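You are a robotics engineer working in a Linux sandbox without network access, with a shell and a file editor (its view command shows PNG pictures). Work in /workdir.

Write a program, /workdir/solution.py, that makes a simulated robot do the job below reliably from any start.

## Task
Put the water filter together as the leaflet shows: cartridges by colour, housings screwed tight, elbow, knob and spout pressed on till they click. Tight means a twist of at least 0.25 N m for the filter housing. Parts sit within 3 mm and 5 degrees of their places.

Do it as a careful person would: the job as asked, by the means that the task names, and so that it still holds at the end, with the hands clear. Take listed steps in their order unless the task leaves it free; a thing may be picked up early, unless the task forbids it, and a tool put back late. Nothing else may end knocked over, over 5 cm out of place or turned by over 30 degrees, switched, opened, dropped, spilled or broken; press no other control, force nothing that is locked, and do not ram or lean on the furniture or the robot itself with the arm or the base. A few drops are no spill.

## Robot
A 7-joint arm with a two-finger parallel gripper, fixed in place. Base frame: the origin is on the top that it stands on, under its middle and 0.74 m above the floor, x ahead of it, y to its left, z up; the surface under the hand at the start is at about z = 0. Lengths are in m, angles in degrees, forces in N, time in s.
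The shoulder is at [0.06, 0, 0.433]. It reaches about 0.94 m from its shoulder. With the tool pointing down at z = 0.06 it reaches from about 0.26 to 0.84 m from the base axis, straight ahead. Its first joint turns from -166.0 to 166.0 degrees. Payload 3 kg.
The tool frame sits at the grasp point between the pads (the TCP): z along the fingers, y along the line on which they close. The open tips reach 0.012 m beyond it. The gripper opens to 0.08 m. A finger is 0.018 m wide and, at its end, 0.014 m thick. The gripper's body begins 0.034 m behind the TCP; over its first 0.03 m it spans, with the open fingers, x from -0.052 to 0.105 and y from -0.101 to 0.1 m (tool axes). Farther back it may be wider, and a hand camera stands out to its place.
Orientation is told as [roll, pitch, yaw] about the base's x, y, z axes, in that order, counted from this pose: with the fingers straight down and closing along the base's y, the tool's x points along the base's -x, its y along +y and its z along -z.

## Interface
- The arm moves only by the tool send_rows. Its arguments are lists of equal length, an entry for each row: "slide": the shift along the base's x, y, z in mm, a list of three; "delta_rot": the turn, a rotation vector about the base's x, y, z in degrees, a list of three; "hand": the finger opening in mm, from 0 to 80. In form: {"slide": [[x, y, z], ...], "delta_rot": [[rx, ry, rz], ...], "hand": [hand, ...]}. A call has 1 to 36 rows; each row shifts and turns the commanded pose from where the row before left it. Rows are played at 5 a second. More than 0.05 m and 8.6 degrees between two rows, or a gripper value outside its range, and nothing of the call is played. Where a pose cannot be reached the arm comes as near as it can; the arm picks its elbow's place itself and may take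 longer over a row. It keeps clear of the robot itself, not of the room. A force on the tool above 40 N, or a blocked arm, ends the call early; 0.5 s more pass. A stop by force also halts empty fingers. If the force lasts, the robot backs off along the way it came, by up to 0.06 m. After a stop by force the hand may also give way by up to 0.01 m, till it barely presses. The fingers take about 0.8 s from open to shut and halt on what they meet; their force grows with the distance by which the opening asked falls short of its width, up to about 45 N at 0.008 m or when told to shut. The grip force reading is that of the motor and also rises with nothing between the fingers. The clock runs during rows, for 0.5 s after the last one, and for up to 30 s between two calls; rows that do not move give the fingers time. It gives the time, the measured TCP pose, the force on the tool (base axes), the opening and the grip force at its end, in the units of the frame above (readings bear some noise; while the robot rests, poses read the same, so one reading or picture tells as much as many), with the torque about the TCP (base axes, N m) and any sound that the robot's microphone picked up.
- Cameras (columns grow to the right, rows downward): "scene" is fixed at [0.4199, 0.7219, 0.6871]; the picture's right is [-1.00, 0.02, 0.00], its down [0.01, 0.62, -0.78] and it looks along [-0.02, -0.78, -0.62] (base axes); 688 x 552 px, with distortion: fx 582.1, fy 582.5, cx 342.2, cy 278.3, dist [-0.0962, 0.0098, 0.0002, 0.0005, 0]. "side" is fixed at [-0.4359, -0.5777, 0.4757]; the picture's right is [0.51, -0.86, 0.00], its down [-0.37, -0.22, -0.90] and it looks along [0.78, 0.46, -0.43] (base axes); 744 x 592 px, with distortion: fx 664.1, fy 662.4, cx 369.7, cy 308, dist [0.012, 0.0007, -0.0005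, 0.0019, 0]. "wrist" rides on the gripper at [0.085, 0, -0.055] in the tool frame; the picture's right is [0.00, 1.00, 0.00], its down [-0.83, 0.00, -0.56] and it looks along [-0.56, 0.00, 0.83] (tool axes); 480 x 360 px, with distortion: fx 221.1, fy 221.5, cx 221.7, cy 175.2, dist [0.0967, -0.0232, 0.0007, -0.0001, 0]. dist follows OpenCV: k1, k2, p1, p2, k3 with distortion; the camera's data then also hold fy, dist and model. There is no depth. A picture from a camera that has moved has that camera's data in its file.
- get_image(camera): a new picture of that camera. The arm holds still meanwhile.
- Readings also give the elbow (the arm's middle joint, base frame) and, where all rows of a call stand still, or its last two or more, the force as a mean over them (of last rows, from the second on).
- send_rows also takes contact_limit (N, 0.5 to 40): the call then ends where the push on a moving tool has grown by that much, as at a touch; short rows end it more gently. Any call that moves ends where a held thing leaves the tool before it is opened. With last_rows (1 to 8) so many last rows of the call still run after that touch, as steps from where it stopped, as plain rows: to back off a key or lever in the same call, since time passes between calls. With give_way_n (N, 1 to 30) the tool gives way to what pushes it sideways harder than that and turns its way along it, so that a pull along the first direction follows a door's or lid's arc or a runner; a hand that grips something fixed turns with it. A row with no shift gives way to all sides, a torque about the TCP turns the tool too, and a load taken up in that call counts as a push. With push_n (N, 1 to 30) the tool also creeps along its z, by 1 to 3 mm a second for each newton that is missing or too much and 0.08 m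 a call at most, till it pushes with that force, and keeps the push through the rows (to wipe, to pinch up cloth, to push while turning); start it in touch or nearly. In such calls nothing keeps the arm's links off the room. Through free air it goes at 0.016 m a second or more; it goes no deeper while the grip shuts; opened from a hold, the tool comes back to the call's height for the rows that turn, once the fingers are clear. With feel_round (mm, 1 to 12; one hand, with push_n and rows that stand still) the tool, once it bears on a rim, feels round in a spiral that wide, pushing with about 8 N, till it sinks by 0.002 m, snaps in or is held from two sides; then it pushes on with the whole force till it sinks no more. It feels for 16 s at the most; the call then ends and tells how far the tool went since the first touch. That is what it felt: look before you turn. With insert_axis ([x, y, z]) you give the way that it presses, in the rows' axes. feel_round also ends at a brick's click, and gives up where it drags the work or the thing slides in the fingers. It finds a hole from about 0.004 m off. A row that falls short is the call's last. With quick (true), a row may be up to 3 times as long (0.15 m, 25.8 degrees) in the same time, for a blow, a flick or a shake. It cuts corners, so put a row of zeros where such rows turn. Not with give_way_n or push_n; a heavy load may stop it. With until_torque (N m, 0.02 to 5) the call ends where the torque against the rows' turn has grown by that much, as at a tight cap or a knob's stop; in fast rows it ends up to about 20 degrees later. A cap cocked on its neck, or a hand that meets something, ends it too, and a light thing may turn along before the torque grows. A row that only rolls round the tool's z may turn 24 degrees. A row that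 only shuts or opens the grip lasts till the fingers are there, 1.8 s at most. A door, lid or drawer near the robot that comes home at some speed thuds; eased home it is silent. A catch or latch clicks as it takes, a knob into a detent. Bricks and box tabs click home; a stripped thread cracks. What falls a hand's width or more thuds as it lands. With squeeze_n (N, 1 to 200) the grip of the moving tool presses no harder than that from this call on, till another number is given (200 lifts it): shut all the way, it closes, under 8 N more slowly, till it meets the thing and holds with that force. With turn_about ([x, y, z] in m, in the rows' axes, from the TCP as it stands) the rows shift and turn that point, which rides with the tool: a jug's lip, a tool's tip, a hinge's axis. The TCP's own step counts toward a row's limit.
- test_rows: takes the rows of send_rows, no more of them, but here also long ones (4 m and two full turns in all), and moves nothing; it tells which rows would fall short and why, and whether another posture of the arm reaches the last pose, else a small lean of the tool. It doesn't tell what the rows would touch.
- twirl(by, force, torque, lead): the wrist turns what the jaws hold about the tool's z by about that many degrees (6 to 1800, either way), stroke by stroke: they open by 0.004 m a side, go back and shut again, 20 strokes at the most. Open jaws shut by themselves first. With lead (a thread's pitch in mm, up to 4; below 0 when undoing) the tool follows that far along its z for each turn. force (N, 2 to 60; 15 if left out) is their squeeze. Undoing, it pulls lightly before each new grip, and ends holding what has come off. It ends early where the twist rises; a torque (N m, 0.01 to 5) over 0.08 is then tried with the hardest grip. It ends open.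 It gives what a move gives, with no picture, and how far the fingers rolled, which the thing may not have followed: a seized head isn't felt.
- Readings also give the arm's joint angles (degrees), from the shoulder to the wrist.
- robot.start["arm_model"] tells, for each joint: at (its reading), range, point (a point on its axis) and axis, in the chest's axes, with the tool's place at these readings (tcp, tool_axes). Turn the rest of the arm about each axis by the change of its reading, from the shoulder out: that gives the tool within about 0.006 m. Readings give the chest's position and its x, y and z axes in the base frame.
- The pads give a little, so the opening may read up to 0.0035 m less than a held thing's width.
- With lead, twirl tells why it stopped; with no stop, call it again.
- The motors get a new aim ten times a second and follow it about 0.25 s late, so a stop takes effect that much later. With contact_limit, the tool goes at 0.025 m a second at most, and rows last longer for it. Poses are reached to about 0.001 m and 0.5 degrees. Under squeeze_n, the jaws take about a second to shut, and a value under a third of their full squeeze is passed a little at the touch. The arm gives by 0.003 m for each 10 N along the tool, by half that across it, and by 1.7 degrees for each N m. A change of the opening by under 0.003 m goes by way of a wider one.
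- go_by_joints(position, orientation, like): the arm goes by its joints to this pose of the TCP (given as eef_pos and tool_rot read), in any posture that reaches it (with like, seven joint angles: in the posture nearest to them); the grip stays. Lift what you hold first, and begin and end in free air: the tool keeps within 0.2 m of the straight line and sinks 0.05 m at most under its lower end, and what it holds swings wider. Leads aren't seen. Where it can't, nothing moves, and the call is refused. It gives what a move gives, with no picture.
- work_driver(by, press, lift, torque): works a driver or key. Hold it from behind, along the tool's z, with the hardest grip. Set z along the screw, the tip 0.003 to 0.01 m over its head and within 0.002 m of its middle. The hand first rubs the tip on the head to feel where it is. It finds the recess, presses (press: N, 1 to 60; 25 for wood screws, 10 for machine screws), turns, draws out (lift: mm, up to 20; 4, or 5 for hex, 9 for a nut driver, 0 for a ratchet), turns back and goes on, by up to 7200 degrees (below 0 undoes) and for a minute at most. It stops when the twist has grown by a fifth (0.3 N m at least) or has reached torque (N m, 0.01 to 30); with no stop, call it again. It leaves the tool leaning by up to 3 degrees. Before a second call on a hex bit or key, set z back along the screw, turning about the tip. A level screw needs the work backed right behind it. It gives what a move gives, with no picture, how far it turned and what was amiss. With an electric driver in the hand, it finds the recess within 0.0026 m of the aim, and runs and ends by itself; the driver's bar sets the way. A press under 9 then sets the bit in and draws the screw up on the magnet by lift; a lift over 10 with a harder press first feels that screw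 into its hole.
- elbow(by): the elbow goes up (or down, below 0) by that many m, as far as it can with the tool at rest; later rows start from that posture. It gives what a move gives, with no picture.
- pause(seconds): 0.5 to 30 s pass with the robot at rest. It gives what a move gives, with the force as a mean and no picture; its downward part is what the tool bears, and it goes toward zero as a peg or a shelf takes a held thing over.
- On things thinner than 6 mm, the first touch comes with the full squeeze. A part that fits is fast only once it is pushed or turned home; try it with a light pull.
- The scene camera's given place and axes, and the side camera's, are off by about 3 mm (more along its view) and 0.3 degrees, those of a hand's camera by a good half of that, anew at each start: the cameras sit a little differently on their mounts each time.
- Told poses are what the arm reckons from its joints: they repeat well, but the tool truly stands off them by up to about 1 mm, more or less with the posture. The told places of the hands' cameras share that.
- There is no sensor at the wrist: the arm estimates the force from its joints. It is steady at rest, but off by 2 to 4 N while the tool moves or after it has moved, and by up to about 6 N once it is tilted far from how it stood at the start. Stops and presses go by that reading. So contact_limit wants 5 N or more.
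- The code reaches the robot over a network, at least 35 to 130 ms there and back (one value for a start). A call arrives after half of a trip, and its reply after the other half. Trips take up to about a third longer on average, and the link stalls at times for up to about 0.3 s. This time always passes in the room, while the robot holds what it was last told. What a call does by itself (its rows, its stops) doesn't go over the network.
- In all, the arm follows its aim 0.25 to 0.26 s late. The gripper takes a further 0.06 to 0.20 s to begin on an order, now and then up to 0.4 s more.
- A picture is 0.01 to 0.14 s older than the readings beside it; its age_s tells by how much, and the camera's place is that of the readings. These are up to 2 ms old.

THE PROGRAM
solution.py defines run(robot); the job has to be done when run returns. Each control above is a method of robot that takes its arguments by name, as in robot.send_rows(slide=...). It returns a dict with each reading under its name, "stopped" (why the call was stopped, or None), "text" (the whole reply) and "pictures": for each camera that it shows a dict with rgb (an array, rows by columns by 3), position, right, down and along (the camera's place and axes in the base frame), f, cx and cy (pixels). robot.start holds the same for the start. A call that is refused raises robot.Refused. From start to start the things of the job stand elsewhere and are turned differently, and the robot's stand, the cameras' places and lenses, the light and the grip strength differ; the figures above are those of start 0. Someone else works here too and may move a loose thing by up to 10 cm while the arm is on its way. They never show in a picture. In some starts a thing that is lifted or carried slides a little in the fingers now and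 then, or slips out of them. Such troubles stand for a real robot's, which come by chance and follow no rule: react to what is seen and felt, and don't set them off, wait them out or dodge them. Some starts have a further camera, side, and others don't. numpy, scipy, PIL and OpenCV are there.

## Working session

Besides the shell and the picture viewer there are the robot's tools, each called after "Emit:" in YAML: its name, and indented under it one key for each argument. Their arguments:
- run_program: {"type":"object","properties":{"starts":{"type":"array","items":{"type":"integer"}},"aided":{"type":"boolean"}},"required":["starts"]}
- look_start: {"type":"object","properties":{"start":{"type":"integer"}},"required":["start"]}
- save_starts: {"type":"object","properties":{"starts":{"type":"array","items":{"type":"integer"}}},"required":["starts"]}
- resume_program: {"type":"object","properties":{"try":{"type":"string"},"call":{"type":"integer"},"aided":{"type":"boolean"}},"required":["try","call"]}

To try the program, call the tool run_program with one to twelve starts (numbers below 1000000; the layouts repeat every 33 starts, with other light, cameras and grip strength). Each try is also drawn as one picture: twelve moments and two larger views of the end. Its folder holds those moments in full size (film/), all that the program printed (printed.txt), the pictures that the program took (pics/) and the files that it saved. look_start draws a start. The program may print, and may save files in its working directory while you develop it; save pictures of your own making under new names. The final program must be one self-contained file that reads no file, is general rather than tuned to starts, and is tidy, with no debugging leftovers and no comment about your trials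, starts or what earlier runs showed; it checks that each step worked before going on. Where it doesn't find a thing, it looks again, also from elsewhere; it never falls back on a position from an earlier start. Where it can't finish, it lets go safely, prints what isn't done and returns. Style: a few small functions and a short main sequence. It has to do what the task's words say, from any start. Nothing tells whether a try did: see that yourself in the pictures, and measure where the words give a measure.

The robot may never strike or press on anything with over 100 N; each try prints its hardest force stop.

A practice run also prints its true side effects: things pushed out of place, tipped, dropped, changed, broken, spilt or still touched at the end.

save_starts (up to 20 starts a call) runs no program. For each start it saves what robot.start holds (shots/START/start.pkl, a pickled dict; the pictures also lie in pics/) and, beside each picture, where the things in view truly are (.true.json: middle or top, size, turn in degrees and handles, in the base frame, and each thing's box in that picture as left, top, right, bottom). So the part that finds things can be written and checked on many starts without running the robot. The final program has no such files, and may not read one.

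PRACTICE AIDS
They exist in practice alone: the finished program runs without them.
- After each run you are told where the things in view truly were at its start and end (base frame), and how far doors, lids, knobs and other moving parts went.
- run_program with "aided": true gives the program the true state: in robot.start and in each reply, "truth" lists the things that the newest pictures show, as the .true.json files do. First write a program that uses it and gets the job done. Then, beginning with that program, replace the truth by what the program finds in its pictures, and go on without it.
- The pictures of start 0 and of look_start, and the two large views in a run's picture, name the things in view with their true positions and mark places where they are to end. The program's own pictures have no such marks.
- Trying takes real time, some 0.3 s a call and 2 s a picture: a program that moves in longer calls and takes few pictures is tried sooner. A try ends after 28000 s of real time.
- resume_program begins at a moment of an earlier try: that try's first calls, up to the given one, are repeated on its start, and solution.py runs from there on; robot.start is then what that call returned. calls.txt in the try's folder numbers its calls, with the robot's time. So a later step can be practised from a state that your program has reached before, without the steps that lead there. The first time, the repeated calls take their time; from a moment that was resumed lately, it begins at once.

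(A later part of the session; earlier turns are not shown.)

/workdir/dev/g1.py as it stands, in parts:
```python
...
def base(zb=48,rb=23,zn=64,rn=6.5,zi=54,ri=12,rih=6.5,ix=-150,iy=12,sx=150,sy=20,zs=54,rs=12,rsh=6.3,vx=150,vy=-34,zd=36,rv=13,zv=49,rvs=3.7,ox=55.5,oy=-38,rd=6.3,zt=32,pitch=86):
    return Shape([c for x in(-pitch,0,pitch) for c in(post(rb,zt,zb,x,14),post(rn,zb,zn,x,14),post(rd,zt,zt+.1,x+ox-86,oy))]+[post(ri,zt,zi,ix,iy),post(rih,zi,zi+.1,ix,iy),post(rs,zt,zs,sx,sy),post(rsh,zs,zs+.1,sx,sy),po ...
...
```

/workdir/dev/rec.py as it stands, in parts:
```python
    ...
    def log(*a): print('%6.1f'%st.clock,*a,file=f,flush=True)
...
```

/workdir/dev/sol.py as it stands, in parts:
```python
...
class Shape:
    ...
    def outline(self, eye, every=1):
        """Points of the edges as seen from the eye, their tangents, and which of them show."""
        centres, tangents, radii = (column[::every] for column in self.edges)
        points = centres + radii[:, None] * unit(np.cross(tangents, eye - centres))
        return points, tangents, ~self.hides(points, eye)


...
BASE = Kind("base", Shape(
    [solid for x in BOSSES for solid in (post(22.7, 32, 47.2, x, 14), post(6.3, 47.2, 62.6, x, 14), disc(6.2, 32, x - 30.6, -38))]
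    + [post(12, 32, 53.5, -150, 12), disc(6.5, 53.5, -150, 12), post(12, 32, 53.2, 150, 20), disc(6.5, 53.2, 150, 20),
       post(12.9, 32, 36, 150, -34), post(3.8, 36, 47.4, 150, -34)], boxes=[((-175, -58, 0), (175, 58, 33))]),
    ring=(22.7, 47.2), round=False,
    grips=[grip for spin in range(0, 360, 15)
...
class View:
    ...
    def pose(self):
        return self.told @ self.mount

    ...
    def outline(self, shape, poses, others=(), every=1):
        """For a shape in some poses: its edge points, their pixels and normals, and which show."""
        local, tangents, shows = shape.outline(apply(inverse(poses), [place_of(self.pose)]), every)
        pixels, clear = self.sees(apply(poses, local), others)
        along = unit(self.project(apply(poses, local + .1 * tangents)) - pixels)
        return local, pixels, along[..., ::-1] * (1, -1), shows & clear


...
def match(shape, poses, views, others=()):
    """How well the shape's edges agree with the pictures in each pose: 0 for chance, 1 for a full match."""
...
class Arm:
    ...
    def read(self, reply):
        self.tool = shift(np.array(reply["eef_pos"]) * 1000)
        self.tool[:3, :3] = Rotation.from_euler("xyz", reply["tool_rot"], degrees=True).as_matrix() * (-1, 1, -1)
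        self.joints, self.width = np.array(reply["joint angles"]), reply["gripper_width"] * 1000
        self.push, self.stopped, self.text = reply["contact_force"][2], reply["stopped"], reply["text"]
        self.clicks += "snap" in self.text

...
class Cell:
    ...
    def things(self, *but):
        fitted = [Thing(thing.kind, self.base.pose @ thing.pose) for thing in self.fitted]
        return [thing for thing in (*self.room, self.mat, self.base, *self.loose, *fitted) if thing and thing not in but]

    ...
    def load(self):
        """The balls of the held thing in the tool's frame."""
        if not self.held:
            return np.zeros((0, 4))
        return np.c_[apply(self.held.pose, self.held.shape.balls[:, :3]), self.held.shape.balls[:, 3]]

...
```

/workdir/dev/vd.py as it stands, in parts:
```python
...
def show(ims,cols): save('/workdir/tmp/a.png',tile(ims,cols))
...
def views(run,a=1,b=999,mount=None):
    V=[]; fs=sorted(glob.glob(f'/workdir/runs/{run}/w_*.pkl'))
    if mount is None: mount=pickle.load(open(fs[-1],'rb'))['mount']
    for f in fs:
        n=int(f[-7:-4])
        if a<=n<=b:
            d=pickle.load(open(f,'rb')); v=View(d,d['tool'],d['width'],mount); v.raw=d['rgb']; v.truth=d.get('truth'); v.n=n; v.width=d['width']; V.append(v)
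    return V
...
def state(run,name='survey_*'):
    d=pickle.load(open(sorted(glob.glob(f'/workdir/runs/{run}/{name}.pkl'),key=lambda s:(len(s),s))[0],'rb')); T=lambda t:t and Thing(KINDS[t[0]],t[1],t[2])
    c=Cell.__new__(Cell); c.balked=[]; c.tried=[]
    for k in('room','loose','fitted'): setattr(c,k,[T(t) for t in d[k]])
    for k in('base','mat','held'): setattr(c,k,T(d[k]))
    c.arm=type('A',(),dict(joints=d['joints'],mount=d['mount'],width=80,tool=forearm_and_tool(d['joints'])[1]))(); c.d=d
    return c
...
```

```bash
cd /workdir/runs && awk '$1>1070 && $1<1180' 023_start109/log.txt | grep -vE "view|>> refit_base" | cut -c1-130 | head -36; cd ../dev; python3 - <<'E'
from vd import *
import re
L=open('/workdir/runs/023_start109/log.txt').read().split('\n')
for l in L:
    m=re.match(r'\s*([\d.]+) #(\d+) view (\d+)',l)
    if m and (870<float(m[1])<970 or 1075<float(m[1])<1180):
        d=pickle.load(open('/workdir/runs/023_start109/w_%03d.pkl'%int(m[3]),'rb'))
        print(m[1],m[3],[(t['name'][7:10],*np.round(np.array(t['centre'])*1000).astype(int).tolist(),t['yaw'],t['tilt']) for t in d['truth'] if 'filter' in t['name']])
E
```

```text
1071.7 #640 go_b dq 2 | p 167.6 -314.6 141.6 r -0 -4 0 F 0 -0 0 w 80.2
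1071.7 >> scrutinise  <elbow 209.1 -326.4 2.8 lean 15.5 yaw -268.6 L0.57> -> <elbow 208.6 -333.0 0.0 lean 0.0 yaw 65.4 L0.39>  (1s
1071.7 >> find_parts     True ->  (23s)
1071.7       <spout 338.4 -287.1 15.0 lean 1.8 yaw 84.9 L0.46>
1071.7       <housing 465.3 499.8 -0.0 lean 0.0 yaw -8.7 L0.59>
1071.7       <knob 251.6 -252.4 8.0 lean 0.0 yaw -9.1 L0.65>
1071.7       <screen 112.0 -294.1 8.0 lean 0.0 yaw -0.1 L0.55>
1071.7       <elbow 208.6 -333.0 0.0 lean 0.0 yaw 65.4 L0.39>
1071.7 >> survey  ->  (31s)
1073.4 #642 send 0.0 0.0 0.0 n1 | p 167.7 -314.7 141.1 r -0 -4 0 F 0 0 1 w 63.1
1075.8 #643 go_b dq 3 | p 255.5 -384.0 310.4 r 0 -17 7 F -1 -1 -0 w 63.1
1077.9 #644 go_b dq 2 | p 380.2 -221.9 288.5 r -3 -7 64 F 0 -1 -1 w 63.1
1080.0 #645 go_b dq 0 | p 407.8 -23.4 263.4 r -1 -1 121 F 0 -0 -0 w 63.1
1082.0 #646 go_b dq 1 | p 321.8 155.4 234.5 r 0 0 -179 F -0 1 0 w 63.1
1082.0    base 307.9 152.9 0.0 lean 0.0 yaw -79.3
1083.6 #649 send -0.1 0.1 -59.8 n3 | p 321.6 155.6 175.5 r -0 -0 -179 F 1 1 1 w 63.1
1085.6 #650 send 0.1 -0.1 -25.8 n7 | p 321.9 155.6 149.6 r 0 0 -179 F 1 -0 -0 w 63.1
1089.9 #651 twir {'by': 1500, 'force': 30, 'torque': 0.42, 'lead': 2.7} | p 321.9 150.7 146.9 r 0 1 155 F -0 1 -14 w 51.3 stopped:
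1091.4 #652 send -0.3 0.3 42.0 n3 | p 322.0 151.6 189.4 r 0 0 155 F 0 -1 -0 w 51.3
1092.6 #653 send 0.0 0.0 0.0 n1 | p 321.6 152.0 189.4 r 0 0 155 F 1 0 -0 w 9.9
1094.5 #654 send 0.1 -0.0 -20.0 n10 | p 321.8 152.3 181.8 r 0 0 155 F 1 -0 1 w 9.9 stopped in row 6: F changed by as much as was a
1095.7 #655 send -0.3 0.1 55.0 n3 | p 320.8 152.1 236.1 r 0 0 155 F -0 -0 1 w 9.9
1097.3 #656 send 0.0 0.0 0.0 n1 | p 321.0 152.2 236.0 r 0 0 155 F -0 -0 1 w 80.2
1099.7 #657 go_b dq 1 | p 382.7 229.7 278.7 r 20 -1 -148 F 0 -1 0 w 80.2
1101.7 #658 go_b dq 2 | p 328.2 376.9 279.1 r 12 -23 -89 F -1 -0 0 w 80.2
1103.0 #659 go_b dq 1 | p 243.8 332.3 143.5 r 0 -18 -80 F -0 0 0 w 80.2
1105.1 #661 go_b dq 0 | p 329.3 377.2 279.4 r 12 -23 -89 F -2 0 1 w 80.2
1106.8 #662 go_b dq 13 | p 417.1 195.0 256.7 r -2 -17 -158 F 1 2 0 w 80.2
1109.0 #663 go_b dq 6 | p 439.8 5.1 250.4 r -12 -24 129 F 0 -0 -1 w 80.2
1110.3 #664 go_b dq 0 | p 334.2 -29.5 142.9 r -0 -18 120 F 0 1 -0 w 80.2
1110.3    base 308.1 149.1 0.0 lean 0.0 yaw -83.1
1110.3 >> follow_base  ->  (1s)
1110.3 TROUBLE the housing is not tight
1111.5 #666 send 0.0 0.0 0.0 n1 | p 334.3 -29.3 143.2 r 0 -18 120 F 0 1 -1 w 80.2
1112.4 #667 send 0.0 0.0 0.0 n1 | p 334.3 -29.3 143.2 r 0 -18 120 F 0 1 -1 w 80.2
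1112.4 >> back_off  ->  (0s)
871.2 141 [('bas', 308, 164, 32, -69.0, 0), ('hou', 290, 249, 101, -137.0, 0), ('hou', 321, 169, 109, -131.0, 0), ('hou', 465, 500, 65, 85.0, 0)]
878.8 142 [('bas', 308, 164, 32, -69.0, 0), ('hou', 290, 249, 101, -137.0, 0), ('hou', 321, 169, 109, -131.0, 0), ('hou', 465, 500, 65, 85.0, 0)]
963.1 143 [('bas', 308, 153, 32, -79.0, 0), ('hou', 306, 240, 101, -147.0, 0), ('hou', 322, 156, 105, 38.0, 0), ('hou', 465, 500, 65, 85.0, 0)]
1082.0 171 [('bas', 308, 153, 32, -79.0, 0), ('hou', 306, 240, 101, -147.0, 0), ('hou', 322, 156, 105, 38.0, 0), ('hou', 465, 500, 65, 85.0, 0)]
1103.0 172 [('bas', 309, 149, 32, -83.0, 0), ('hou', 312, 236, 101, -151.0, 0), ('hou', 323, 151, 105, 8.0, 0), ('hou', 465, 500, 65, 85.0, 0)]
1110.3 173 [('bas', 309, 149, 32, -83.0, 0), ('hou', 312, 236, 101, -151.0, 0), ('hou', 323, 151, 105, 8.0, 0), ('hou', 465, 500, 65, 85.0, 0)]
1122.7 174 [('bas', 309, 149, 32, -83.0, 0), ('hou', 312, 236, 101, -151.0, 0), ('hou', 323, 151, 105, 8.0, 0), ('hou', 465, 500, 65, 85.0, 0)]
```

```bash
cd /workdir/dev; python3 - <<'E'
import re,glob,pickle,numpy as np
for run in sorted(glob.glob('/workdir/runs/023*')):
    L=open(run+'/log.txt').read().split('\n'); last=None; ev=[]; out=[]
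    for l in L:
        if ' twir ' in l: ev.append(l.split('| p')[1].split()[6])
        m=re.match(r'\s*([\d.]+) #(\d+) view (\d+)',l)
        if m:
            T=pickle.load(open(run+'/w_%03d.pkl'%int(m[3]),'rb'))['truth']
            b=[t for t in T or () if 'base' in t['name']]
            if b:
                p=np.r_[np.array(b[0]['centre'][:2])*1000,b[0]['yaw']]
                if last is not None and (ev or np.abs(p-last).max()>2.1): out.append('%s%s%s'%('T' if ev else '?',m[1],(p-last).round().astype(int).tolist()))
                last=p; ev=[]
    print(run[-3:],*out)
E
```

```text
101 ?165.5[21, 3, 15] T786.6[-1, 0, 0] T971.8[-12, -3, -15] T1128.2[0, 0, 0] T1406.3[-1, 0, 0]
102 ?244.0[-32, 89, 30]
108 ?190.4[59, 37, 33]
109 ?180.4[1, 32, 23] T819.2[-1, -1, 0] T963.1[0, -11, -10] T1103.0[1, -4, -4] T1187.3[-6, -8, -7]
110 ?171.0[38, 79, 6] T969.8[0, 0, 0] T1131.2[0, 0, 0] T1283.7[0, -1, 0]
113 T728.3[0, 0, 0] T895.7[0, 0, 0] ?994.9[-3, -2, 1] T1113.7[-5, -6, 0]
115 ?185.8[-17, 15, -15] T964.7[0, 0, 0] T1107.7[0, 0, 0] T1252.8[-1, -1, 0]
120 ?246.6[92, 27, 0] T1025.0[0, 0, 0] T1213.7[0, 0, 0]
124 T938.6[0, 0, 0] T981.9[0, 1, 0] T1023.4[0, 0, 0] T1171.5[-1, -1, 0] T1213.3[1, 1, 0] T1256.9[0, -1, 0]
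126 ?307.9[33, -28, 5] ?550.9[49, -38, 0] T1326.0[0, 0, 1] T1475.1[0, -1, -1] T1699.8[-11, 4, -5]
128 T750.5[0, 0, 0] T967.8[0, 0, 0] T1006.9[0, 0, 0] T1150.6[0, 0, 0]
131 T845.0[-1, 0, 0]
```

```bash
cd /workdir/runs && F='view|>> refit_base|>> refit_held|^ *[0-9.]+ +<'; w(){ echo "== $1"; awk -v a=$2 -v b=$3 '$1>a && $1<b' 023_start$1/log.txt | grep -vE "$F" | cut -c1-${4:-150}; }; w 120 258 281; w 126 275 299 170
```

```text
== 120
 258.4 #162 go_b dq 0 | p 240.5 -251.9 346.8 r 37 34 74 F 0 1 -0 w 79.6
 261.0 #163 go_b dq 4 | p 179.5 -306.9 262.0 r 35 -19 124 F 2 0 -0 w 79.6
 262.6 #164 go_b dq 1 | p 227.5 -145.8 122.1 r 0 -18 140 F 0 -2 -1 w 79.6
 262.6 >> scrutinise  <seal 175.0 -102.6 16.0 lean 0.0 yaw -0.7 L0.63> -> <seal 174.9 -102.5 16.0 lean 0.0 yaw -9.4 L0.66>  (1s)
 262.6 >> is_seated  <seal 174.9 -102.5 16.0 lean 0.0 yaw -9.4 L0.63> -86.0 14.0 32.0 lean 0.0 yaw 0.0 -> False (0s)
 262.6 >> plan_grip  <seal 174.9 -102.5 16.0 lean 0.0 yaw -9.4 L0.63>  -> 11.0 -23.9 12.3 lean 45.0 yaw 20.0 4.60 -3.1 26.2 -14.3 156.9 -21.6 40.3 -7.
 267.1 #166 send 0.0 0.0 0.0 n1 | p 227.4 -146.1 122.0 r 0 -18 140 F 1 -1 -1 w 15.8
 269.4 #167 go_b dq 3 | p 195.0 -312.1 261.9 r 32 -19 124 F 2 -0 -1 w 15.8
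 271.0 #168 go_b dq 2 | p 162.3 -331.9 501.2 r 56 -8 102 F 2 0 -3 w 15.8
 273.6 #169 go_b dq 2 | p 244.2 -249.9 394.3 r 35 30 65 F -1 0 -2 w 15.8
 276.1 #170 go_b dq 1 | p 264.7 -127.2 293.8 r -6 45 1 F 0 2 1 w 15.8
 277.9 #171 go_b dq 9 | p 258.0 -121.0 130.2 r -2 46 8 F 3 0 0 w 15.8 stopped: F passed its limit at 40 N (the readings are from after the stop); 
 277.9 TROUBLE the arm was stopped: the force on the tool passed its limit at 40 N (the readings are from after the stop); the commanded pose is now t
 278.6 #172 send 0.0 0.0 0.0 n1 | p 258.2 -121.0 130.5 r -2 46 8 F 2 -0 1 w 15.8
== 126
 275.6 #168 go_b dq 1 | p 316.5 -106.6 134.6 r 0 -18 140 F -3 -0 -1 w 79.9
 275.6    base 264.6 -64.0 0.3 lean 0.0 yaw -135.0
 275.6 >> plan_grip  <base 264.6 -64.0 0.3 lean 0.0 yaw -135.0 L0.54>  -> 1.4 14.4 50.0 lean 30.0 yaw 15.0 45.60 -86.4 14.1 45.8 170.4 74.0 20.2 5.0 (1s)
 278.1 #170 send 0.0 0.0 0.0 n1 | p 316.4 -106.9 134.7 r 0 -18 140 F -3 -0 -2 w 56.8
 281.5 #171 go_b dq 5 | p 342.3 -126.4 163.6 r 27 -9 10 F -0 1 -1 w 56.8
 284.4 #172 go_b dq 5 | p 394.6 -171.0 214.9 r 23 40 -103 F -3 2 0 w 56.8
 285.8 #173 go_b dq 4 | p 252.2 -111.7 123.7 r 0 30 -120 F -0 1 -0 w 56.8
 287.4 #176 send 15.4 25.9 -52.1 n4 | p 267.7 -85.8 71.5 r 0 30 -120 F -2 1 -2 w 56.8
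 289.6 #178 send 6.0 10.9 -21.5 n7 | p 273.3 -74.9 50.4 r -1 30 -120 F -1 1 -0 w 56.8
 291.1 #179 send 0.0 0.0 0.0 n1 | p 273.3 -74.9 50.4 r -0 30 -120 F -5 1 -0 w 45.9
 293.4 #180 send 0.0 0.0 40.0 n4 | p 275.0 -78.8 71.5 r -0 30 -120 F -3 1 -16 w 45.5 stopped in row 4: F passed its limit at 40 N (the readings are from after the stop); 
 293.4 TROUBLE the hand was stopped: stopped in row 4: the force on the tool passed its limit at 40 N (the readings are from after the stop); the commanded pose is now th
 295.0 #181 send 0.0 0.0 0.0 n1 | p 274.8 -78.2 68.6 r 0 30 -120 F -1 -2 -15 w 45.5
 295.9 #182 send 0.0 0.0 0.0 n1 | p 275.0 -77.0 67.6 r -1 30 -120 F -1 1 -17 w 12.9 stopped in row 1: the held thing left the tool; 
 297.6 #183 go_b dq 21 | p 338.5 -124.1 116.4 r 14 33 -114 F -2 2 1 w 0.0 stopped: the held thing left the tool; 
 297.6 TROUBLE the arm was stopped: the held thing left the tool; the commanded pose is now the measured one
```

```bash
cd /workdir/runs && F='view|>> refit_base|>> refit_held|^ *[0-9.]+ +<|go_b'; w(){ echo "== $1"; awk -v a=$2 -v b=$3 '$1>a && $1<b' 023_start$1/log.txt | grep -vE "$F" | sed 's/stopped in row \([0-9]*\): F changed.*/STOP/' | cut -c1-${4:-130}; }; w 120 279 305 | grep -E "plan_grip|pick|send" | head -8;  w 110 1445 1470 | head -30; w 110 1600 1623 | tail -12;
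```

```text
 282.6 #173 send 59.2 11.4 58.5 n17 | p 317.8 -109.3 188.1 r -2 46 8 F 2 0 0 w 15.8
 284.0 #174 send 0.0 0.0 0.0 n1 | p 317.6 -109.5 188.2 r -2 46 8 F 2 -0 0 w 79.6
== 110
1445.1    base 303.6 279.4 0.5 lean 0.0 yaw -78.0
1445.1    held -7.1 -0.6 17.6 lean 316.5 99.5 124.0 lean 0.4 yaw 1.8
1446.9 #832 send -14.9 26.1 -64.0 n4 | p 302.5 124.0 78.4 r -0 26 -58 F 2 -0 3 w 27.0
1446.9    base 303.7 279.3 0.5 lean 0.0 yaw -77.8
1446.9    held -7.8 -0.3 18.7 lean 301.6 124.7 58.2 lean 0.7 yaw 1.8
1448.0 #834 send 0.7 0.6 -3.2 n1 | p 304.4 124.8 75.2 r 0 26 -58 F 1 -1 2 w 27.0
1449.2 #835 send -1.3 -0.3 -4.0 n3 | p 301.7 124.7 71.4 r 0 26 -58 F 1 0 2 w 27.0
1451.0 #836 send 1.4 -0.2 -16.2 n9 | p 302.5 124.4 64.6 r 0 26 -58 F 1 -0 3 w 27.0 STOP
1451.8 #837 send 0.0 0.0 12.0 n1 | p 303.1 124.6 76.8 r 0 26 -58 F 1 0 0 w 27.0
1451.8    base 303.7 279.3 0.5 lean 0.0 yaw -77.7
1451.8    held -8.2 0.0 18.1 lean 302.8 125.2 57.0 lean 1.1 yaw 2.2
1452.9 #839 send -0.1 0.0 -5.6 n1 | p 302.6 124.2 71.3 r -0 27 -58 F -0 -1 2 w 27.0
1454.1 #840 send 0.4 0.4 -4.1 n3 | p 303.2 125.5 67.8 r -0 27 -58 F 0 -1 2 w 27.0
1455.5 #841 send -0.2 -0.9 -13.0 n7 | p 303.1 124.3 64.8 r -0 27 -58 F 1 -0 4 w 27.0 STOP
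1456.5 #842 send 0.0 0.0 12.0 n1 | p 303.3 124.6 77.2 r -0 27 -58 F 2 0 2 w 27.0
1456.5    base 303.5 279.3 0.5 lean 0.0 yaw -77.8
1456.5    held -8.3 0.2 18.3 lean 302.8 125.6 57.1 lean 0.3 yaw 2.2
1457.6 #844 send 1.3 -0.0 -5.1 n1 | p 304.2 125.0 71.7 r -0 27 -58 F 1 0 1 w 27.0
1458.6 #845 send 0.4 -0.5 -3.6 n2 | p 304.8 124.1 68.4 r -0 27 -58 F -0 1 4 w 27.0
1460.0 #846 send -0.2 0.4 -13.3 n7 | p 304.4 123.9 66.2 r -0 27 -58 F 0 -2 4 w 27.0 STOP
1460.8 #847 send 0.0 0.0 12.0 n1 | p 305.0 124.4 78.2 r -0 27 -58 F 1 -0 1 w 27.0
1460.8    base 303.3 279.2 0.5 lean 0.0 yaw -77.7
1460.8    held -8.4 0.4 18.2 lean 304.8 125.3 58.2 lean 0.0 yaw 2.5
1461.9 #849 send -1.7 1.8 -5.1 n1 | p 302.9 126.3 72.7 r -0 27 -58 F 1 0 3 w 27.0
1462.9 #850 send 0.4 -0.1 -3.6 n2 | p 303.0 126.4 69.1 r -0 27 -58 F 1 -1 1 w 27.0
1464.4 #851 send 0.3 -0.2 -14.1 n8 | p 303.3 125.4 65.8 r -0 27 -58 F 1 0 4 w 27.0 STOP
1465.2 #852 send 0.0 0.0 12.0 n1 | p 303.3 125.8 77.7 r -0 27 -58 F 1 -1 1 w 27.0
1465.2    base 303.4 279.2 0.5 lean 0.0 yaw -77.6
1465.2    held -8.5 0.6 18.3 lean 303.3 126.8 57.6 lean 0.2 yaw 2.2
== 110
1604.3 >> scrutinise  <spout 370.7 -179.9 13.3 lean 1.8 yaw -269.6 L0.40> -> <spout 370.1 -179.4 15.8 lean 1.6 yaw 87.8 L0.51>  (1
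1604.3 >> plan_grip  <spout 370.1 -179.4 15.8 lean 1.6 yaw 87.8 L0.40>  -> -0.0 0.0 144.8 lean 20.0 yaw 0.0 9.30 -61.4 -3.7 24.2 1
1606.3 #975 send 0.0 0.0 0.0 n1 | p 409.1 -208.9 263.1 r 0 -4 120 F 3 0 2 w 20.1
1611.5 #980 send 0.8 18.8 -56.7 n3 | p 370.5 -182.5 185.3 r 0 -19 88 F 2 0 2 w 20.1
1613.7 #982 send 0.1 7.2 -24.5 n7 | p 370.3 -176.3 159.7 r 0 -19 88 F 0 -0 2 w 20.1
1614.9 #983 send 0.0 0.0 0.0 n1 | p 370.2 -176.3 159.8 r 0 -19 88 F 1 -1 2 w 9.1
1616.2 #984 send 0.0 0.0 30.0 n3 | p 370.0 -175.8 190.3 r 0 -19 88 F -0 0 -1 w 9.1
1618.0 #985 send -0.6 -22.8 65.8 n6 | p 369.2 -199.3 256.5 r 0 -19 88 F 1 -1 1 w 9.1
1618.0 >> pick  <spout 370.1 -179.3 16.0 lean 1.6 yaw 87.8 L0.40> -0.0 0.0 144.8 lean 20.0 yaw 0.0 9.30 -61.4 -3.7 24.2 153.7 24.3
1621.9 TROUBLE the base is not where it was
```

```bash
cd /workdir/dev; awk '($1>1444 && $1<1448)||($1>1560&&$1<1580)||($1>1618&&$1<1623)||($1>1716&&$1<1721)||($1>1745&&$1<1752)' ../runs/023_start110/log.txt | grep -E "view|  held|TROU|lower|send" | cut -c1-110; cat > vv.py <<'E'
from vd import *
run=sys.argv[1]; ims=[]
c=state(run,sys.argv[2])
for n in sys.argv[3:]:
    v=views(run,int(n),int(n))[0]; im=np.ascontiguousarray(v.raw.copy())
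    _,px,_,sh=v.outline(BASE.shape,c.base.pose,c.things(c.base))
    for x,y in px[sh].astype(int): im[y,x]=(255,0,0)
    print(n,sh.sum(),match(BASE.shape,c.base.pose[None],[v],c.things(c.base)))
    ims.append(im)
show(ims,3)
E
```

```text
1445.1 #831 view 195
1445.1    held -7.1 -0.6 17.6 lean 316.5 99.5 124.0 lean 0.4 yaw 1.8
1446.9 #832 send -14.9 26.1 -64.0 n4 | p 302.5 124.0 78.4 r -0 26 -58 F 2 -0 3 w 27.0
1446.9 #833 view 196
1446.9    held -7.8 -0.3 18.7 lean 301.6 124.7 58.2 lean 0.7 yaw 1.8
1562.2 #939 send -4.4 9.7 -23.0 n7 | p 257.0 -290.3 18.7 r -0 -25 115 F 2 -1 2 w 38.0
1563.4 #940 send 0.0 0.0 0.0 n1 | p 256.9 -290.0 18.4 r -0 -25 115 F 2 -1 2 w 26.6
1564.3 #941 send 0.0 0.0 12.0 n1 | p 256.7 -289.8 30.8 r -0 -25 115 F 1 -0 1 w 26.6
1566.1 #942 send 12.4 -27.0 63.1 n6 | p 268.9 -317.5 93.9 r -0 -25 115 F -0 -0 2 w 26.6
1573.0 #948 view 221
1573.0    held 5.9 0.8 16.7 lean 317.5 101.4 124.6 lean 0.6 yaw 2.6
1574.8 #949 send -16.1 23.7 -64.6 n4 | p 303.4 123.5 77.0 r -0 -24 122 F 3 -1 1 w 26.6
1574.8 #950 view 222
1574.8    held 5.9 0.8 16.5 lean 302.0 124.4 59.5 lean 0.7 yaw 1.7
1575.9 #951 send -1.1 1.5 -4.5 n1 | p 301.9 125.1 73.1 r -0 -23 122 F 3 1 3 w 26.6
1577.2 #952 send 0.4 -0.0 -4.6 n3 | p 302.6 125.3 68.7 r -0 -24 123 F -0 -1 2 w 26.6
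1578.7 #953 send -0.3 -0.2 -16.2 n9 | p 302.5 125.2 64.6 r -0 -23 122 F 1 -0 3 w 26.6 stopped in row 4: F chan
1579.5 #954 send 0.0 0.0 12.0 n1 | p 302.4 125.1 76.2 r -0 -23 123 F 2 -0 2 w 26.6
1579.5 #955 view 223
1579.5    held 6.0 0.8 16.6 lean 301.2 125.6 58.6 lean 0.3 yaw 2.3
1621.9 #989 view 230
1621.9 TROUBLE the base is not where it was
1719.7 #1064 view 256
1719.7 TROUBLE the base is not where it was
1720.8 #1065 send 0.0 0.0 0.0 n1 | p 403.8 147.9 260.3 r 0 -45 -168 F 2 1 2 w 9.1
1746.7 #1091 send -0.3 0.1 -24.2 n13 | p 372.1 -174.7 182.9 r 0 -49 88 F -0 -1 3 w 9.1 stopped in row 6: F cha
1747.5 #1092 send 0.0 0.0 12.0 n1 | p 372.3 -174.7 194.6 r 0 -49 88 F 1 -2 -0 w 9.1
1747.5 #1093 view 262
1747.5    held 117.6 0.7 97.9 lean 370.8 -177.9 41.7 lean 2.2 yaw 88.3
1748.6 #1094 send -2.6 -0.2 -4.7 n1 | p 369.6 -174.8 189.6 r 0 -49 89 F 1 -1 3 w 9.1
1749.6 #1095 send 0.4 0.7 -3.7 n2 | p 370.6 -174.2 186.4 r 0 -49 89 F 0 -2 3 w 9.1
1751.2 #1096 send -0.6 0.1 -21.2 n11 | p 370.9 -174.1 182.5 r 0 -49 89 F 0 -0 2 w 9.1 stopped in row 5: F chan
```

```bash
cd /workdir/dev; python3 vv.py 023_start110 fit_14 195 196 222 230 256 262; awk '$1>1579.5&&$1<1590' ../runs/023_start110/log.txt | grep -E "  held|TROU|lower|send" | cut -c1-140 | head -9
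```

```text
195 157 [0.51]
196 104 [0.29]
222 146 [0.28]
230 160 [0.1]
256 67 [0.01]
262 163 [0.23]
1580.6 #956 send -0.3 0.1 -4.5 n1 | p 302.3 124.9 72.1 r -0 -24 123 F 2 -0 3 w 26.6
1581.8 #957 send -0.1 0.3 -4.4 n3 | p 302.3 124.8 67.5 r -0 -24 123 F 0 -1 4 w 26.6
1584.3 #958 send -0.1 0.4 -14.9 n8 | p 302.1 124.8 54.5 r -0 -24 123 F 2 0 2 w 26.6 stopped in row 8: F changed by as much as was asked; the
1584.3 >> lower   ->  (1s)
1585.1 #959 send 0.0 0.0 -1.2 n1 | p 301.9 124.9 54.5 r 0 -24 123 F -2 -2 9 w 26.6 heard: snap
1586.1 #960 send 0.0 0.0 1.2 n1 | p 301.9 124.9 54.5 r 0 -24 122 F 0 -2 2 w 26.6
1587.3 #961 send 0.0 0.0 0.0 n1 | p 302.9 125.2 54.3 r -0 -24 123 F -0 -0 2 w 34.6
1589.0 #962 send 17.8 -29.0 77.9 n5 | p 319.9 96.4 132.6 r -0 -24 123 F 1 0 1 w 34.6
```

View /workdir/tmp/a.png

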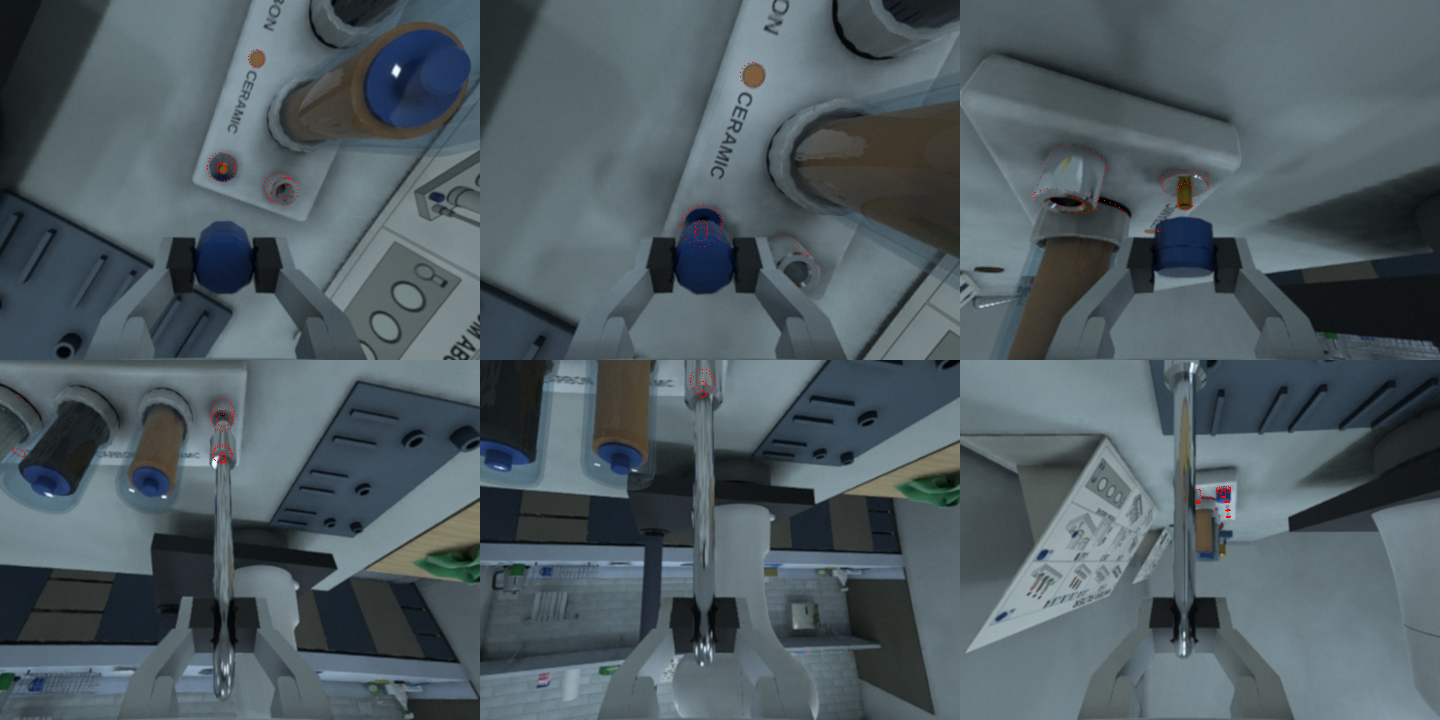

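```bash
cd /workdir/runs && F='view|>> refit_base|>> refit_held|^ *[0-9.]+ +<|go_b|   base'; w(){ echo "== $1"; awk -v a=$2 -v b=$3 '$1>a && $1<b' 023_start$1/log.txt | grep -vE "$F" | sed 's/stopped in row \([0-9]*\): F changed.*/STOP/' | cut -c1-${4:-140}; }; w 115 1366 1400 | grep -vE "send 0.0 0.0 -1.2" | head -16;  w 115 1372 1390 | grep -E "send 0.0 0.0 -1.2" | sed -n '1p;4p;8p;$p'; w 115 1550 1640 | grep -vE "send 0.0 0.0 0.0 n1 .* w 80" | head -50
```

```text
== 115
1366.7    held -26.4 -0.2 19.2 lean 108.8 376.2 116.7 lean 9.0 yaw 77.7
1368.4 #809 send 15.3 -48.8 -37.7 n4 | p 124.4 325.3 111.9 r 1 59 108 F -1 -2 -3 w 31.5
1368.4    held -27.4 -0.1 19.9 lean 125.2 322.3 78.2 lean 0.4 yaw 77.8
1369.5 #811 send 0.2 0.0 -4.2 n1 | p 124.6 325.0 107.6 r -0 59 108 F -0 -2 -2 w 31.5
1370.5 #812 send -0.1 0.4 -3.9 n2 | p 124.4 325.2 103.5 r -0 59 108 F -0 -2 -3 w 31.5
1373.7 #813 send 0.1 0.1 -24.8 n13 | p 124.7 326.6 79.6 r -0 59 108 F -2 2 -2 w 31.1
1373.7 >> lower   ->  (0s)
1385.7 #828 send 0.0 0.0 6.1 n1 | p 124.9 326.4 68.1 r -0 59 107 F 1 2 -2 w 31.1
1385.7 >> press  0 ->  (0s)
1387.1 #829 send 0.0 0.0 0.0 n1 | p 124.9 326.3 68.1 r -0 59 107 F -1 -1 -2 w 39.2
1388.7 #830 send -22.4 69.4 43.6 n5 | p 101.8 394.9 111.3 r -0 59 107 F -1 -3 -2 w 39.2
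1388.7 TROUBLE the elbow does not click
1389.5 #831 send 0.0 0.0 0.0 n1 | p 102.1 394.9 111.4 r -0 59 107 F -2 -2 -2 w 39.2
1390.3 #832 send 0.0 0.0 0.0 n1 | p 102.1 394.9 111.4 r -0 59 107 F -2 -2 -2 w 39.2
1390.3 >> back_off  ->  (0s)
1374.6 #814 send 0.0 0.0 -1.2 n1 | p 124.5 326.6 78.5 r -0 59 107 F -0 2 -1 w 31.1
1377.0 #817 send 0.0 0.0 -1.2 n1 | p 124.5 326.4 75.2 r -0 59 107 F 0 2 1 w 31.1
1380.1 #821 send 0.0 0.0 -1.2 n1 | p 125.1 326.4 72.8 r -0 59 107 F -0 0 10 w 31.1
1384.9 #827 send 0.0 0.0 -1.2 n1 | p 124.8 326.6 67.7 r -0 60 107 F 1 -4 20 w 31.1
== 115
1552.4    held 62.1 0.4 132.9 lean 426.9 294.5 128.5 lean 0.5 yaw -101.7
1554.3 #959 send -6.1 -28.1 -61.5 n4 | p 421.3 265.5 214.0 r -0 -25 -103 F -0 -1 0 w 9.5
1554.3    held 62.5 0.3 132.8 lean 421.1 266.3 67.2 lean 0.4 yaw -102.0
1555.3 #961 send -0.8 1.6 -5.2 n1 | p 420.4 267.1 208.5 r 0 -25 -103 F 1 -2 -1 w 9.5
1556.3 #962 send -0.0 0.1 -3.7 n2 | p 420.4 266.8 205.1 r 0 -25 -103 F 1 -1 -0 w 9.5
1559.3 #963 send -0.0 0.4 -22.3 n12 | p 420.6 266.8 182.0 r 0 -25 -103 F 0 2 -1 w 9.5
1559.3 >> lower   ->  (0s)
1560.1 #964 send 0.0 0.0 -1.2 n1 | p 420.6 266.8 180.7 r 0 -25 -103 F -0 1 -0 w 9.5
1560.9 #965 send 0.0 0.0 -1.2 n1 | p 420.7 266.9 180.4 r 0 -25 -103 F -0 0 2 w 9.5
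1561.7 #966 send 0.0 0.0 -1.2 n1 | p 421.1 267.6 179.4 r 0 -25 -103 F -1 1 2 w 9.5 heard: snap
1562.5 #967 send 0.0 0.0 0.0 n1 | p 421.1 267.6 179.4 r 0 -25 -103 F -2 1 2 w 9.5
1562.5 >> press  2 ->  (0s)
1564.2 #968 send 0.0 0.0 0.0 n1 | p 420.2 267.1 178.4 r 0 -25 -104 F -1 -0 0 w 17.5 heard: pop
1565.8 #969 send 8.7 35.3 76.8 n5 | p 428.7 303.0 255.5 r 0 -25 -104 F -1 -0 0 w 17.5
1565.8 >> set_in  150.0 20.0 36.0 lean 0.0 yaw -90.0 -> <spout 420.4 266.8 31.6 lean 0.1 yaw -102.5 L0.00> (1s)
1567.2 #970 send 0.0 0.0 0.0 n1 | p 428.8 303.1 255.4 r 0 -25 -104 F -1 -1 0 w 79.4
1572.7 >> scrutinise  <spout 420.4 266.8 31.6 lean 0.1 yaw -102.5 L0.00> -> <spout 418.6 263.7 29.1 lean 0.1 yaw -107.7 L0.25>  (2s)
1572.7 >> is_seated  <spout 418.6 263.7 29.1 lean 0.1 yaw -107.7 L0.00> 150.0 20.0 36.0 lean 0.0 yaw -90.0 -> False (0s)
1572.7 TROUBLE the spout does not sit right
1574.3 #976 send 0.0 0.0 0.0 n1 | p 464.2 187.1 219.8 r -0 -18 140 F 1 -0 1 w 79.4
1575.1 #977 send 0.0 0.0 0.0 n1 | p 464.2 187.1 219.8 r -0 -18 140 F 1 -0 1 w 79.4
1575.1 >> back_off  ->  (0s)
1592.3 >> scrutinise  <spout 418.6 263.7 29.1 lean 0.1 yaw -107.7 L0.45> -> <spout 419.8 266.8 35.3 lean 2.0 yaw -102.4 L0.39>  (1s)
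1592.3 >> find_parts   407.2 228.5 0.0 200  True ->  (1s)
1592.3 >> find_again  <spout 418.6 263.7 29.1 lean 0.1 yaw -107.7 L0.00> ->  (2s)
1602.7 >> scrutinise  <spout 419.8 266.8 35.3 lean 2.0 yaw -102.4 L0.39> -> <spout 420.2 266.0 34.8 lean 2.0 yaw -107.7 L0.39>  (1s)
1602.7 >> plan_grip  <spout 420.2 266.0 34.8 lean 2.0 yaw -107.7 L0.39>  -> 1.8 0.0 144.9 lean 15.0 yaw 0.0 9.30 24.8 -5.1 11.6 157.8 39.9 1
1605.1 #996 send 0.0 0.0 0.0 n1 | p 474.6 251.4 222.1 r -0 -18 -160 F 1 -1 1 w 19.9
1616.4 #1002 send 5.8 16.1 -57.3 n3 | p 415.7 252.4 202.9 r -0 17 -108 F 3 -1 1 w 19.9
1618.5 #1004 send 2.5 6.8 -22.9 n7 | p 419.0 259.0 180.6 r -1 17 -108 F 1 -1 1 w 19.9
1619.5 #1005 send 0.0 0.0 0.0 n1 | p 419.2 259.2 181.0 r -1 18 -108 F 1 -0 2 w 9.8
1620.7 #1006 send 0.0 0.0 30.0 n3 | p 418.4 259.2 210.1 r -1 17 -108 F 0 1 -0 w 9.8
1622.5 #1007 send -4.5 -20.4 67.6 n6 | p 414.7 238.6 278.4 r -1 17 -108 F 2 0 -2 w 9.8
1622.5 >> pick  <spout 418.8 267.0 35.3 lean 2.4 yaw -107.8 L0.39> 1.8 0.0 144.9 lean 15.0 yaw 0.0 9.30 24.8 -5.1 11.6 157.8 39.9 17.0 107.0
1624.1    held -36.7 2.5 141.3 lean 417.8 247.4 134.7 lean 0.7 yaw -102.0
1625.9 #1011 send 2.9 17.0 -67.7 n4 | p 418.7 263.5 213.1 r -1 15 -104 F 3 -1 1 w 9.8
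1625.9    held -36.6 2.0 141.3 lean 418.4 265.4 67.1 lean 0.4 yaw -102.8
1627.0 #1013 send 0.8 0.2 -5.1 n1 | p 419.8 263.7 207.7 r -1 15 -103 F 2 -0 1 w 9.8
1628.0 #1014 send -0.1 0.7 -3.7 n2 | p 419.2 264.7 204.7 r -1 15 -103 F 2 1 -0 w 9.8
1631.0 #1015 send 0.5 -0.3 -22.7 n12 | p 420.1 264.8 181.4 r -1 15 -103 F 1 1 -0 w 9.8
1631.0 >> lower   ->  (0s)
1631.8 #1016 send 0.0 0.0 -1.2 n1 | p 420.1 264.8 181.0 r -1 15 -103 F 0 1 3 w 9.8
1632.5 #1017 send 0.0 0.0 -1.2 n1 | p 420.4 264.2 180.0 r -1 15 -103 F 2 -1 3 w 9.8 heard: snap
1633.3 #1018 send 0.0 0.0 0.2 n1 | p 420.4 264.2 180.0 r -1 15 -103 F 3 -1 2 w 9.8
1633.3 >> press  3 ->  (0s)
1634.3 #1019 send 0.0 0.0 0.0 n1 | p 419.7 264.2 178.9 r -1 15 -103 F 0 1 1 w 17.8
1635.9 #1020 send -4.1 -21.8 82.1 n5 | p 416.2 242.3 261.4 r -1 15 -103 F 2 1 -1 w 17.8
1635.9 >> set_in  150.0 20.0 36.0 lean 0.0 yaw -90.0 -> <spout 420.5 265.6 32.9 lean 0.2 yaw -102.4 L0.00> (1s)
```

```bash
cd /workdir/runs && F='view|>> refit_base|>> refit_held|^ *[0-9.]+ +<|go_b|   base'; w(){ echo "== $1"; awk -v a=$2 -v b=$3 '$1>a && $1<b' 023_start$1/log.txt | grep -vE "$F" | sed 's/stopped in row \([0-9]*\): F changed.*/STOP/' | cut -c1-${4:-150}; }; w 101 500 560 | grep -vE "send 0.0 0.0 0.0 n1" | head -18; w 115 640 690 | grep -E ">>|TROU" | head -5; w 126 600 700 | grep -E ">>|TROU" | head -9; w 101 960 981 | tail -3; w 131 1780 1930 | tail -14;  w 126 1770 1790 | tail -8
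```

```text
== 101
 507.2    held 5.7 -0.1 28.4 lean 414.5 29.7 224.4 lean 1.3 yaw -192.2
 509.0 #349 send -11.6 0.0 -69.0 n4 | p 402.5 29.6 184.0 r 0 -11 178 F 0 1 0 w 12.6
 509.0    held 5.8 -0.1 27.4 lean 402.9 29.7 156.0 lean 0.7 yaw -192.3
 510.1 #351 send -0.0 0.1 -5.6 n1 | p 402.5 29.7 178.8 r -0 -12 178 F 0 2 -1 w 12.6
 511.3 #352 send 0.1 -0.0 -4.4 n3 | p 402.7 30.0 173.9 r -0 -12 178 F 0 2 -1 w 12.6
 513.4 #353 send -0.1 -0.3 -13.5 n7 | p 403.1 29.8 162.7 r 0 -12 178 F -1 1 2 w 12.6
 513.4 >> lower   ->  (0s)
 516.2 #355 send 17.4 -0.7 83.2 n5 | p 419.6 29.0 244.6 r 0 -12 178 F 1 -0 -1 w 20.4
 516.2 >> set_in  -86.0 14.0 133.5 lean 0.0 yaw 0.0 -> <stopper 402.3 29.8 133.2 lean 0.0 yaw -192.3 L0.00> (1s)
 521.9 >> scrutinise  <stopper 402.3 29.8 133.2 lean 0.0 yaw -192.3 L0.00> -> <stopper 400.5 30.3 131.2 lean 0.0 yaw -196.3 L0.64>  (1s)
 521.9 >> is_seated  <stopper 400.5 30.3 131.2 lean 0.0 yaw -196.3 L0.00> -86.0 14.0 133.5 lean 0.0 yaw 0.0 -> False (0s)
 521.9 TROUBLE the stopper does not sit right
 524.0 >> back_off  ->  (0s)
 536.5 >> scrutinise  <stopper 400.5 30.3 131.2 lean 0.0 yaw -196.3 L0.45> -> <stopper 401.2 30.0 133.2 lean 0.0 yaw -190.5 L0.66>  (1s)
 536.5 >> find_parts   400.5 30.3 0.0 200  True ->  (1s)
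 536.5 >> find_again  <stopper 400.5 30.3 131.2 lean 0.0 yaw -196.3 L0.00> ->  (2s)
 543.3 >> scrutinise  <stopper 401.2 30.0 133.2 lean 0.0 yaw -190.5 L0.66> -> <stopper 401.1 30.1 132.7 lean 0.0 yaw -185.4 L0.65>  (1s)
 646.8 TROUBLE the stopper is not where it was
 649.3 >> back_off  ->  (0s)
 664.3 >> scrutinise  <stopper 394.6 111.5 0.0 lean 0.0 yaw 0.7 L0.67> -> <stopper 394.8 111.5 0.0 lean 0.0 yaw -7.2 L0.68>  (1s)
 664.3 >> find_parts   338.6 123.6 0.0 200  True ->  (2s)
 664.3 >> find_again  <stopper 338.7 123.6 0.1 lean 0.1 yaw 2.1 L0.65> ->  (3s)
 622.4 >> coax_seal  <seal 411.9 -72.5 32.0 lean 0.0 yaw -129.8 L0.00> -86.0 14.0 32.0 lean 0.0 yaw 0.0 ->  (1s)
 630.1 >> scrutinise  <seal 411.9 -72.5 32.0 lean 0.0 yaw -129.8 L0.00> -> <seal 412.3 -72.6 35.0 lean 0.0 yaw 9.6 L0.87>  (1s)
 630.1 >> is_seated  <seal 412.3 -72.6 35.0 lean 0.0 yaw 9.6 L0.00> -86.0 14.0 32.0 lean 0.0 yaw 0.0 -> True (0s)
 630.1 >> is_seated  <seal 412.3 -72.6 35.0 lean 0.0 yaw 9.6 L0.00> -86.0 14.0 32.0 lean 0.0 yaw 0.0 -> True (0s)
 630.1 >> is_seated  <seal 412.3 -72.6 35.0 lean 0.0 yaw 9.6 L0.00> -86.0 14.0 32.0 lean 0.0 yaw 0.0 -> True (0s)
 630.1 >> fit  seal -86.0 14.0 32.0 lean 0.0 yaw 0.0 ->  (10s)
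 639.1 >> scrutinise  <seal 115.6 -260.2 16.0 lean 0.0 yaw -11.8 L0.65> -> <seal 127.2 -247.2 -0.0 lean 0.0 yaw -5.7 L0.13>  (1s)
 639.1 TROUBLE the seal is not where it was
 640.9 >> back_off  ->  (0s)
 966.6 #563 send 0.0 0.0 0.0 n1 | p 352.4 -55.8 232.5 r 0 -1 6 F 1 -0 -2 w 80.1
 979.5 TROUBLE the base is not where it was
 980.7 #572 send 0.0 0.0 0.0 n1 | p 285.1 -144.6 224.0 r -0 22 -40 F -0 -0 -1 w 80.1
1914.7 #1215 send -4.7 -4.8 -24.5 n7 | p 449.2 510.2 112.5 r 0 -15 -134 F -3 2 -1 w 62.9
1916.2 #1216 send 0.0 0.0 0.0 n1 | p 449.1 510.3 112.4 r 0 -15 -134 F -2 2 -0 w 51.0
1917.2 #1217 send 0.0 0.0 12.0 n1 | p 448.6 510.2 124.0 r 0 -15 -134 F -2 0 -1 w 51.0
1919.0 #1218 send 13.2 13.2 68.0 n6 | p 462.4 523.4 192.3 r 0 -15 -134 F -1 1 -2 w 51.0
1919.0 >> pick  <housing 448.5 510.2 -0.3 lean 0.2 yaw -4.5 L0.57> 0.5 0.6 112.9 lean 15.0 yaw -130.0 51.60 53.1 45.2 -1.3 84.1 2.9 65.7 -175.0  ->  (
1923.1    held 29.0 -0.0 107.7 lean 339.1 166.2 240.4 lean 0.4 yaw -14.6
1924.8 #1223 send -14.4 -10.4 -68.4 n4 | p 325.0 155.0 283.8 r -0 -15 -144 F -1 1 -1 w 51.0
1924.8    held 29.5 -0.4 107.5 lean 324.9 155.6 172.3 lean 0.2 yaw -14.8
1925.9 #1225 send -0.4 -0.1 -5.3 n1 | p 325.4 156.0 282.1 r 0 -15 -144 F -2 -0 11 w 51.0
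1926.7 #1226 send -0.8 -1.1 -3.6 n1 | p 325.2 155.5 282.0 r -0 -15 -144 F -4 1 19 w 51.0
1926.7 TROUBLE the hand fell short
1926.7 TROUBLE too many attempts have failed
1926.7 Traceback (most recent call last):
1926.7 real time 2707 cpu 297
1782.6 #1040 send 0.0 0.0 0.0 n1 | p -128.1 -294.7 26.6 r 0 30 -88 F -2 0 0 w 31.4
1783.4 #1041 send 0.0 0.0 12.0 n1 | p -127.8 -294.6 38.9 r 0 30 -88 F -2 -0 1 w 31.4
1785.2 #1042 send 1.0 -35.0 60.4 n6 | p -126.0 -329.5 99.8 r 0 30 -88 F -2 2 1 w 0.0
1785.2 >> pick  <elbow -128.1 -293.5 -0.1 lean 0.1 yaw -117.9 L0.61> 1.3 0.8 26.6 lean 30.0 yaw 30.0 31.60 -108.9 28.4 -5.3 136.8 -15.8 43.0 -13.0  ->
1785.2 TROUBLE the elbow can't be set down in this grip
1786.0 #1043 send 0.0 0.0 0.0 n1 | p -126.4 -329.6 99.7 r 0 30 -88 F -2 2 1 w 0.0 stopped in row 1: the held thing left the tool; 
1789.4 #1044 send 1.1 -33.9 58.9 n14 | p -124.8 -363.4 158.6 r 0 30 -88 F -2 0 0 w 0.0
1789.4 >> back_off  ->  (0s)
```

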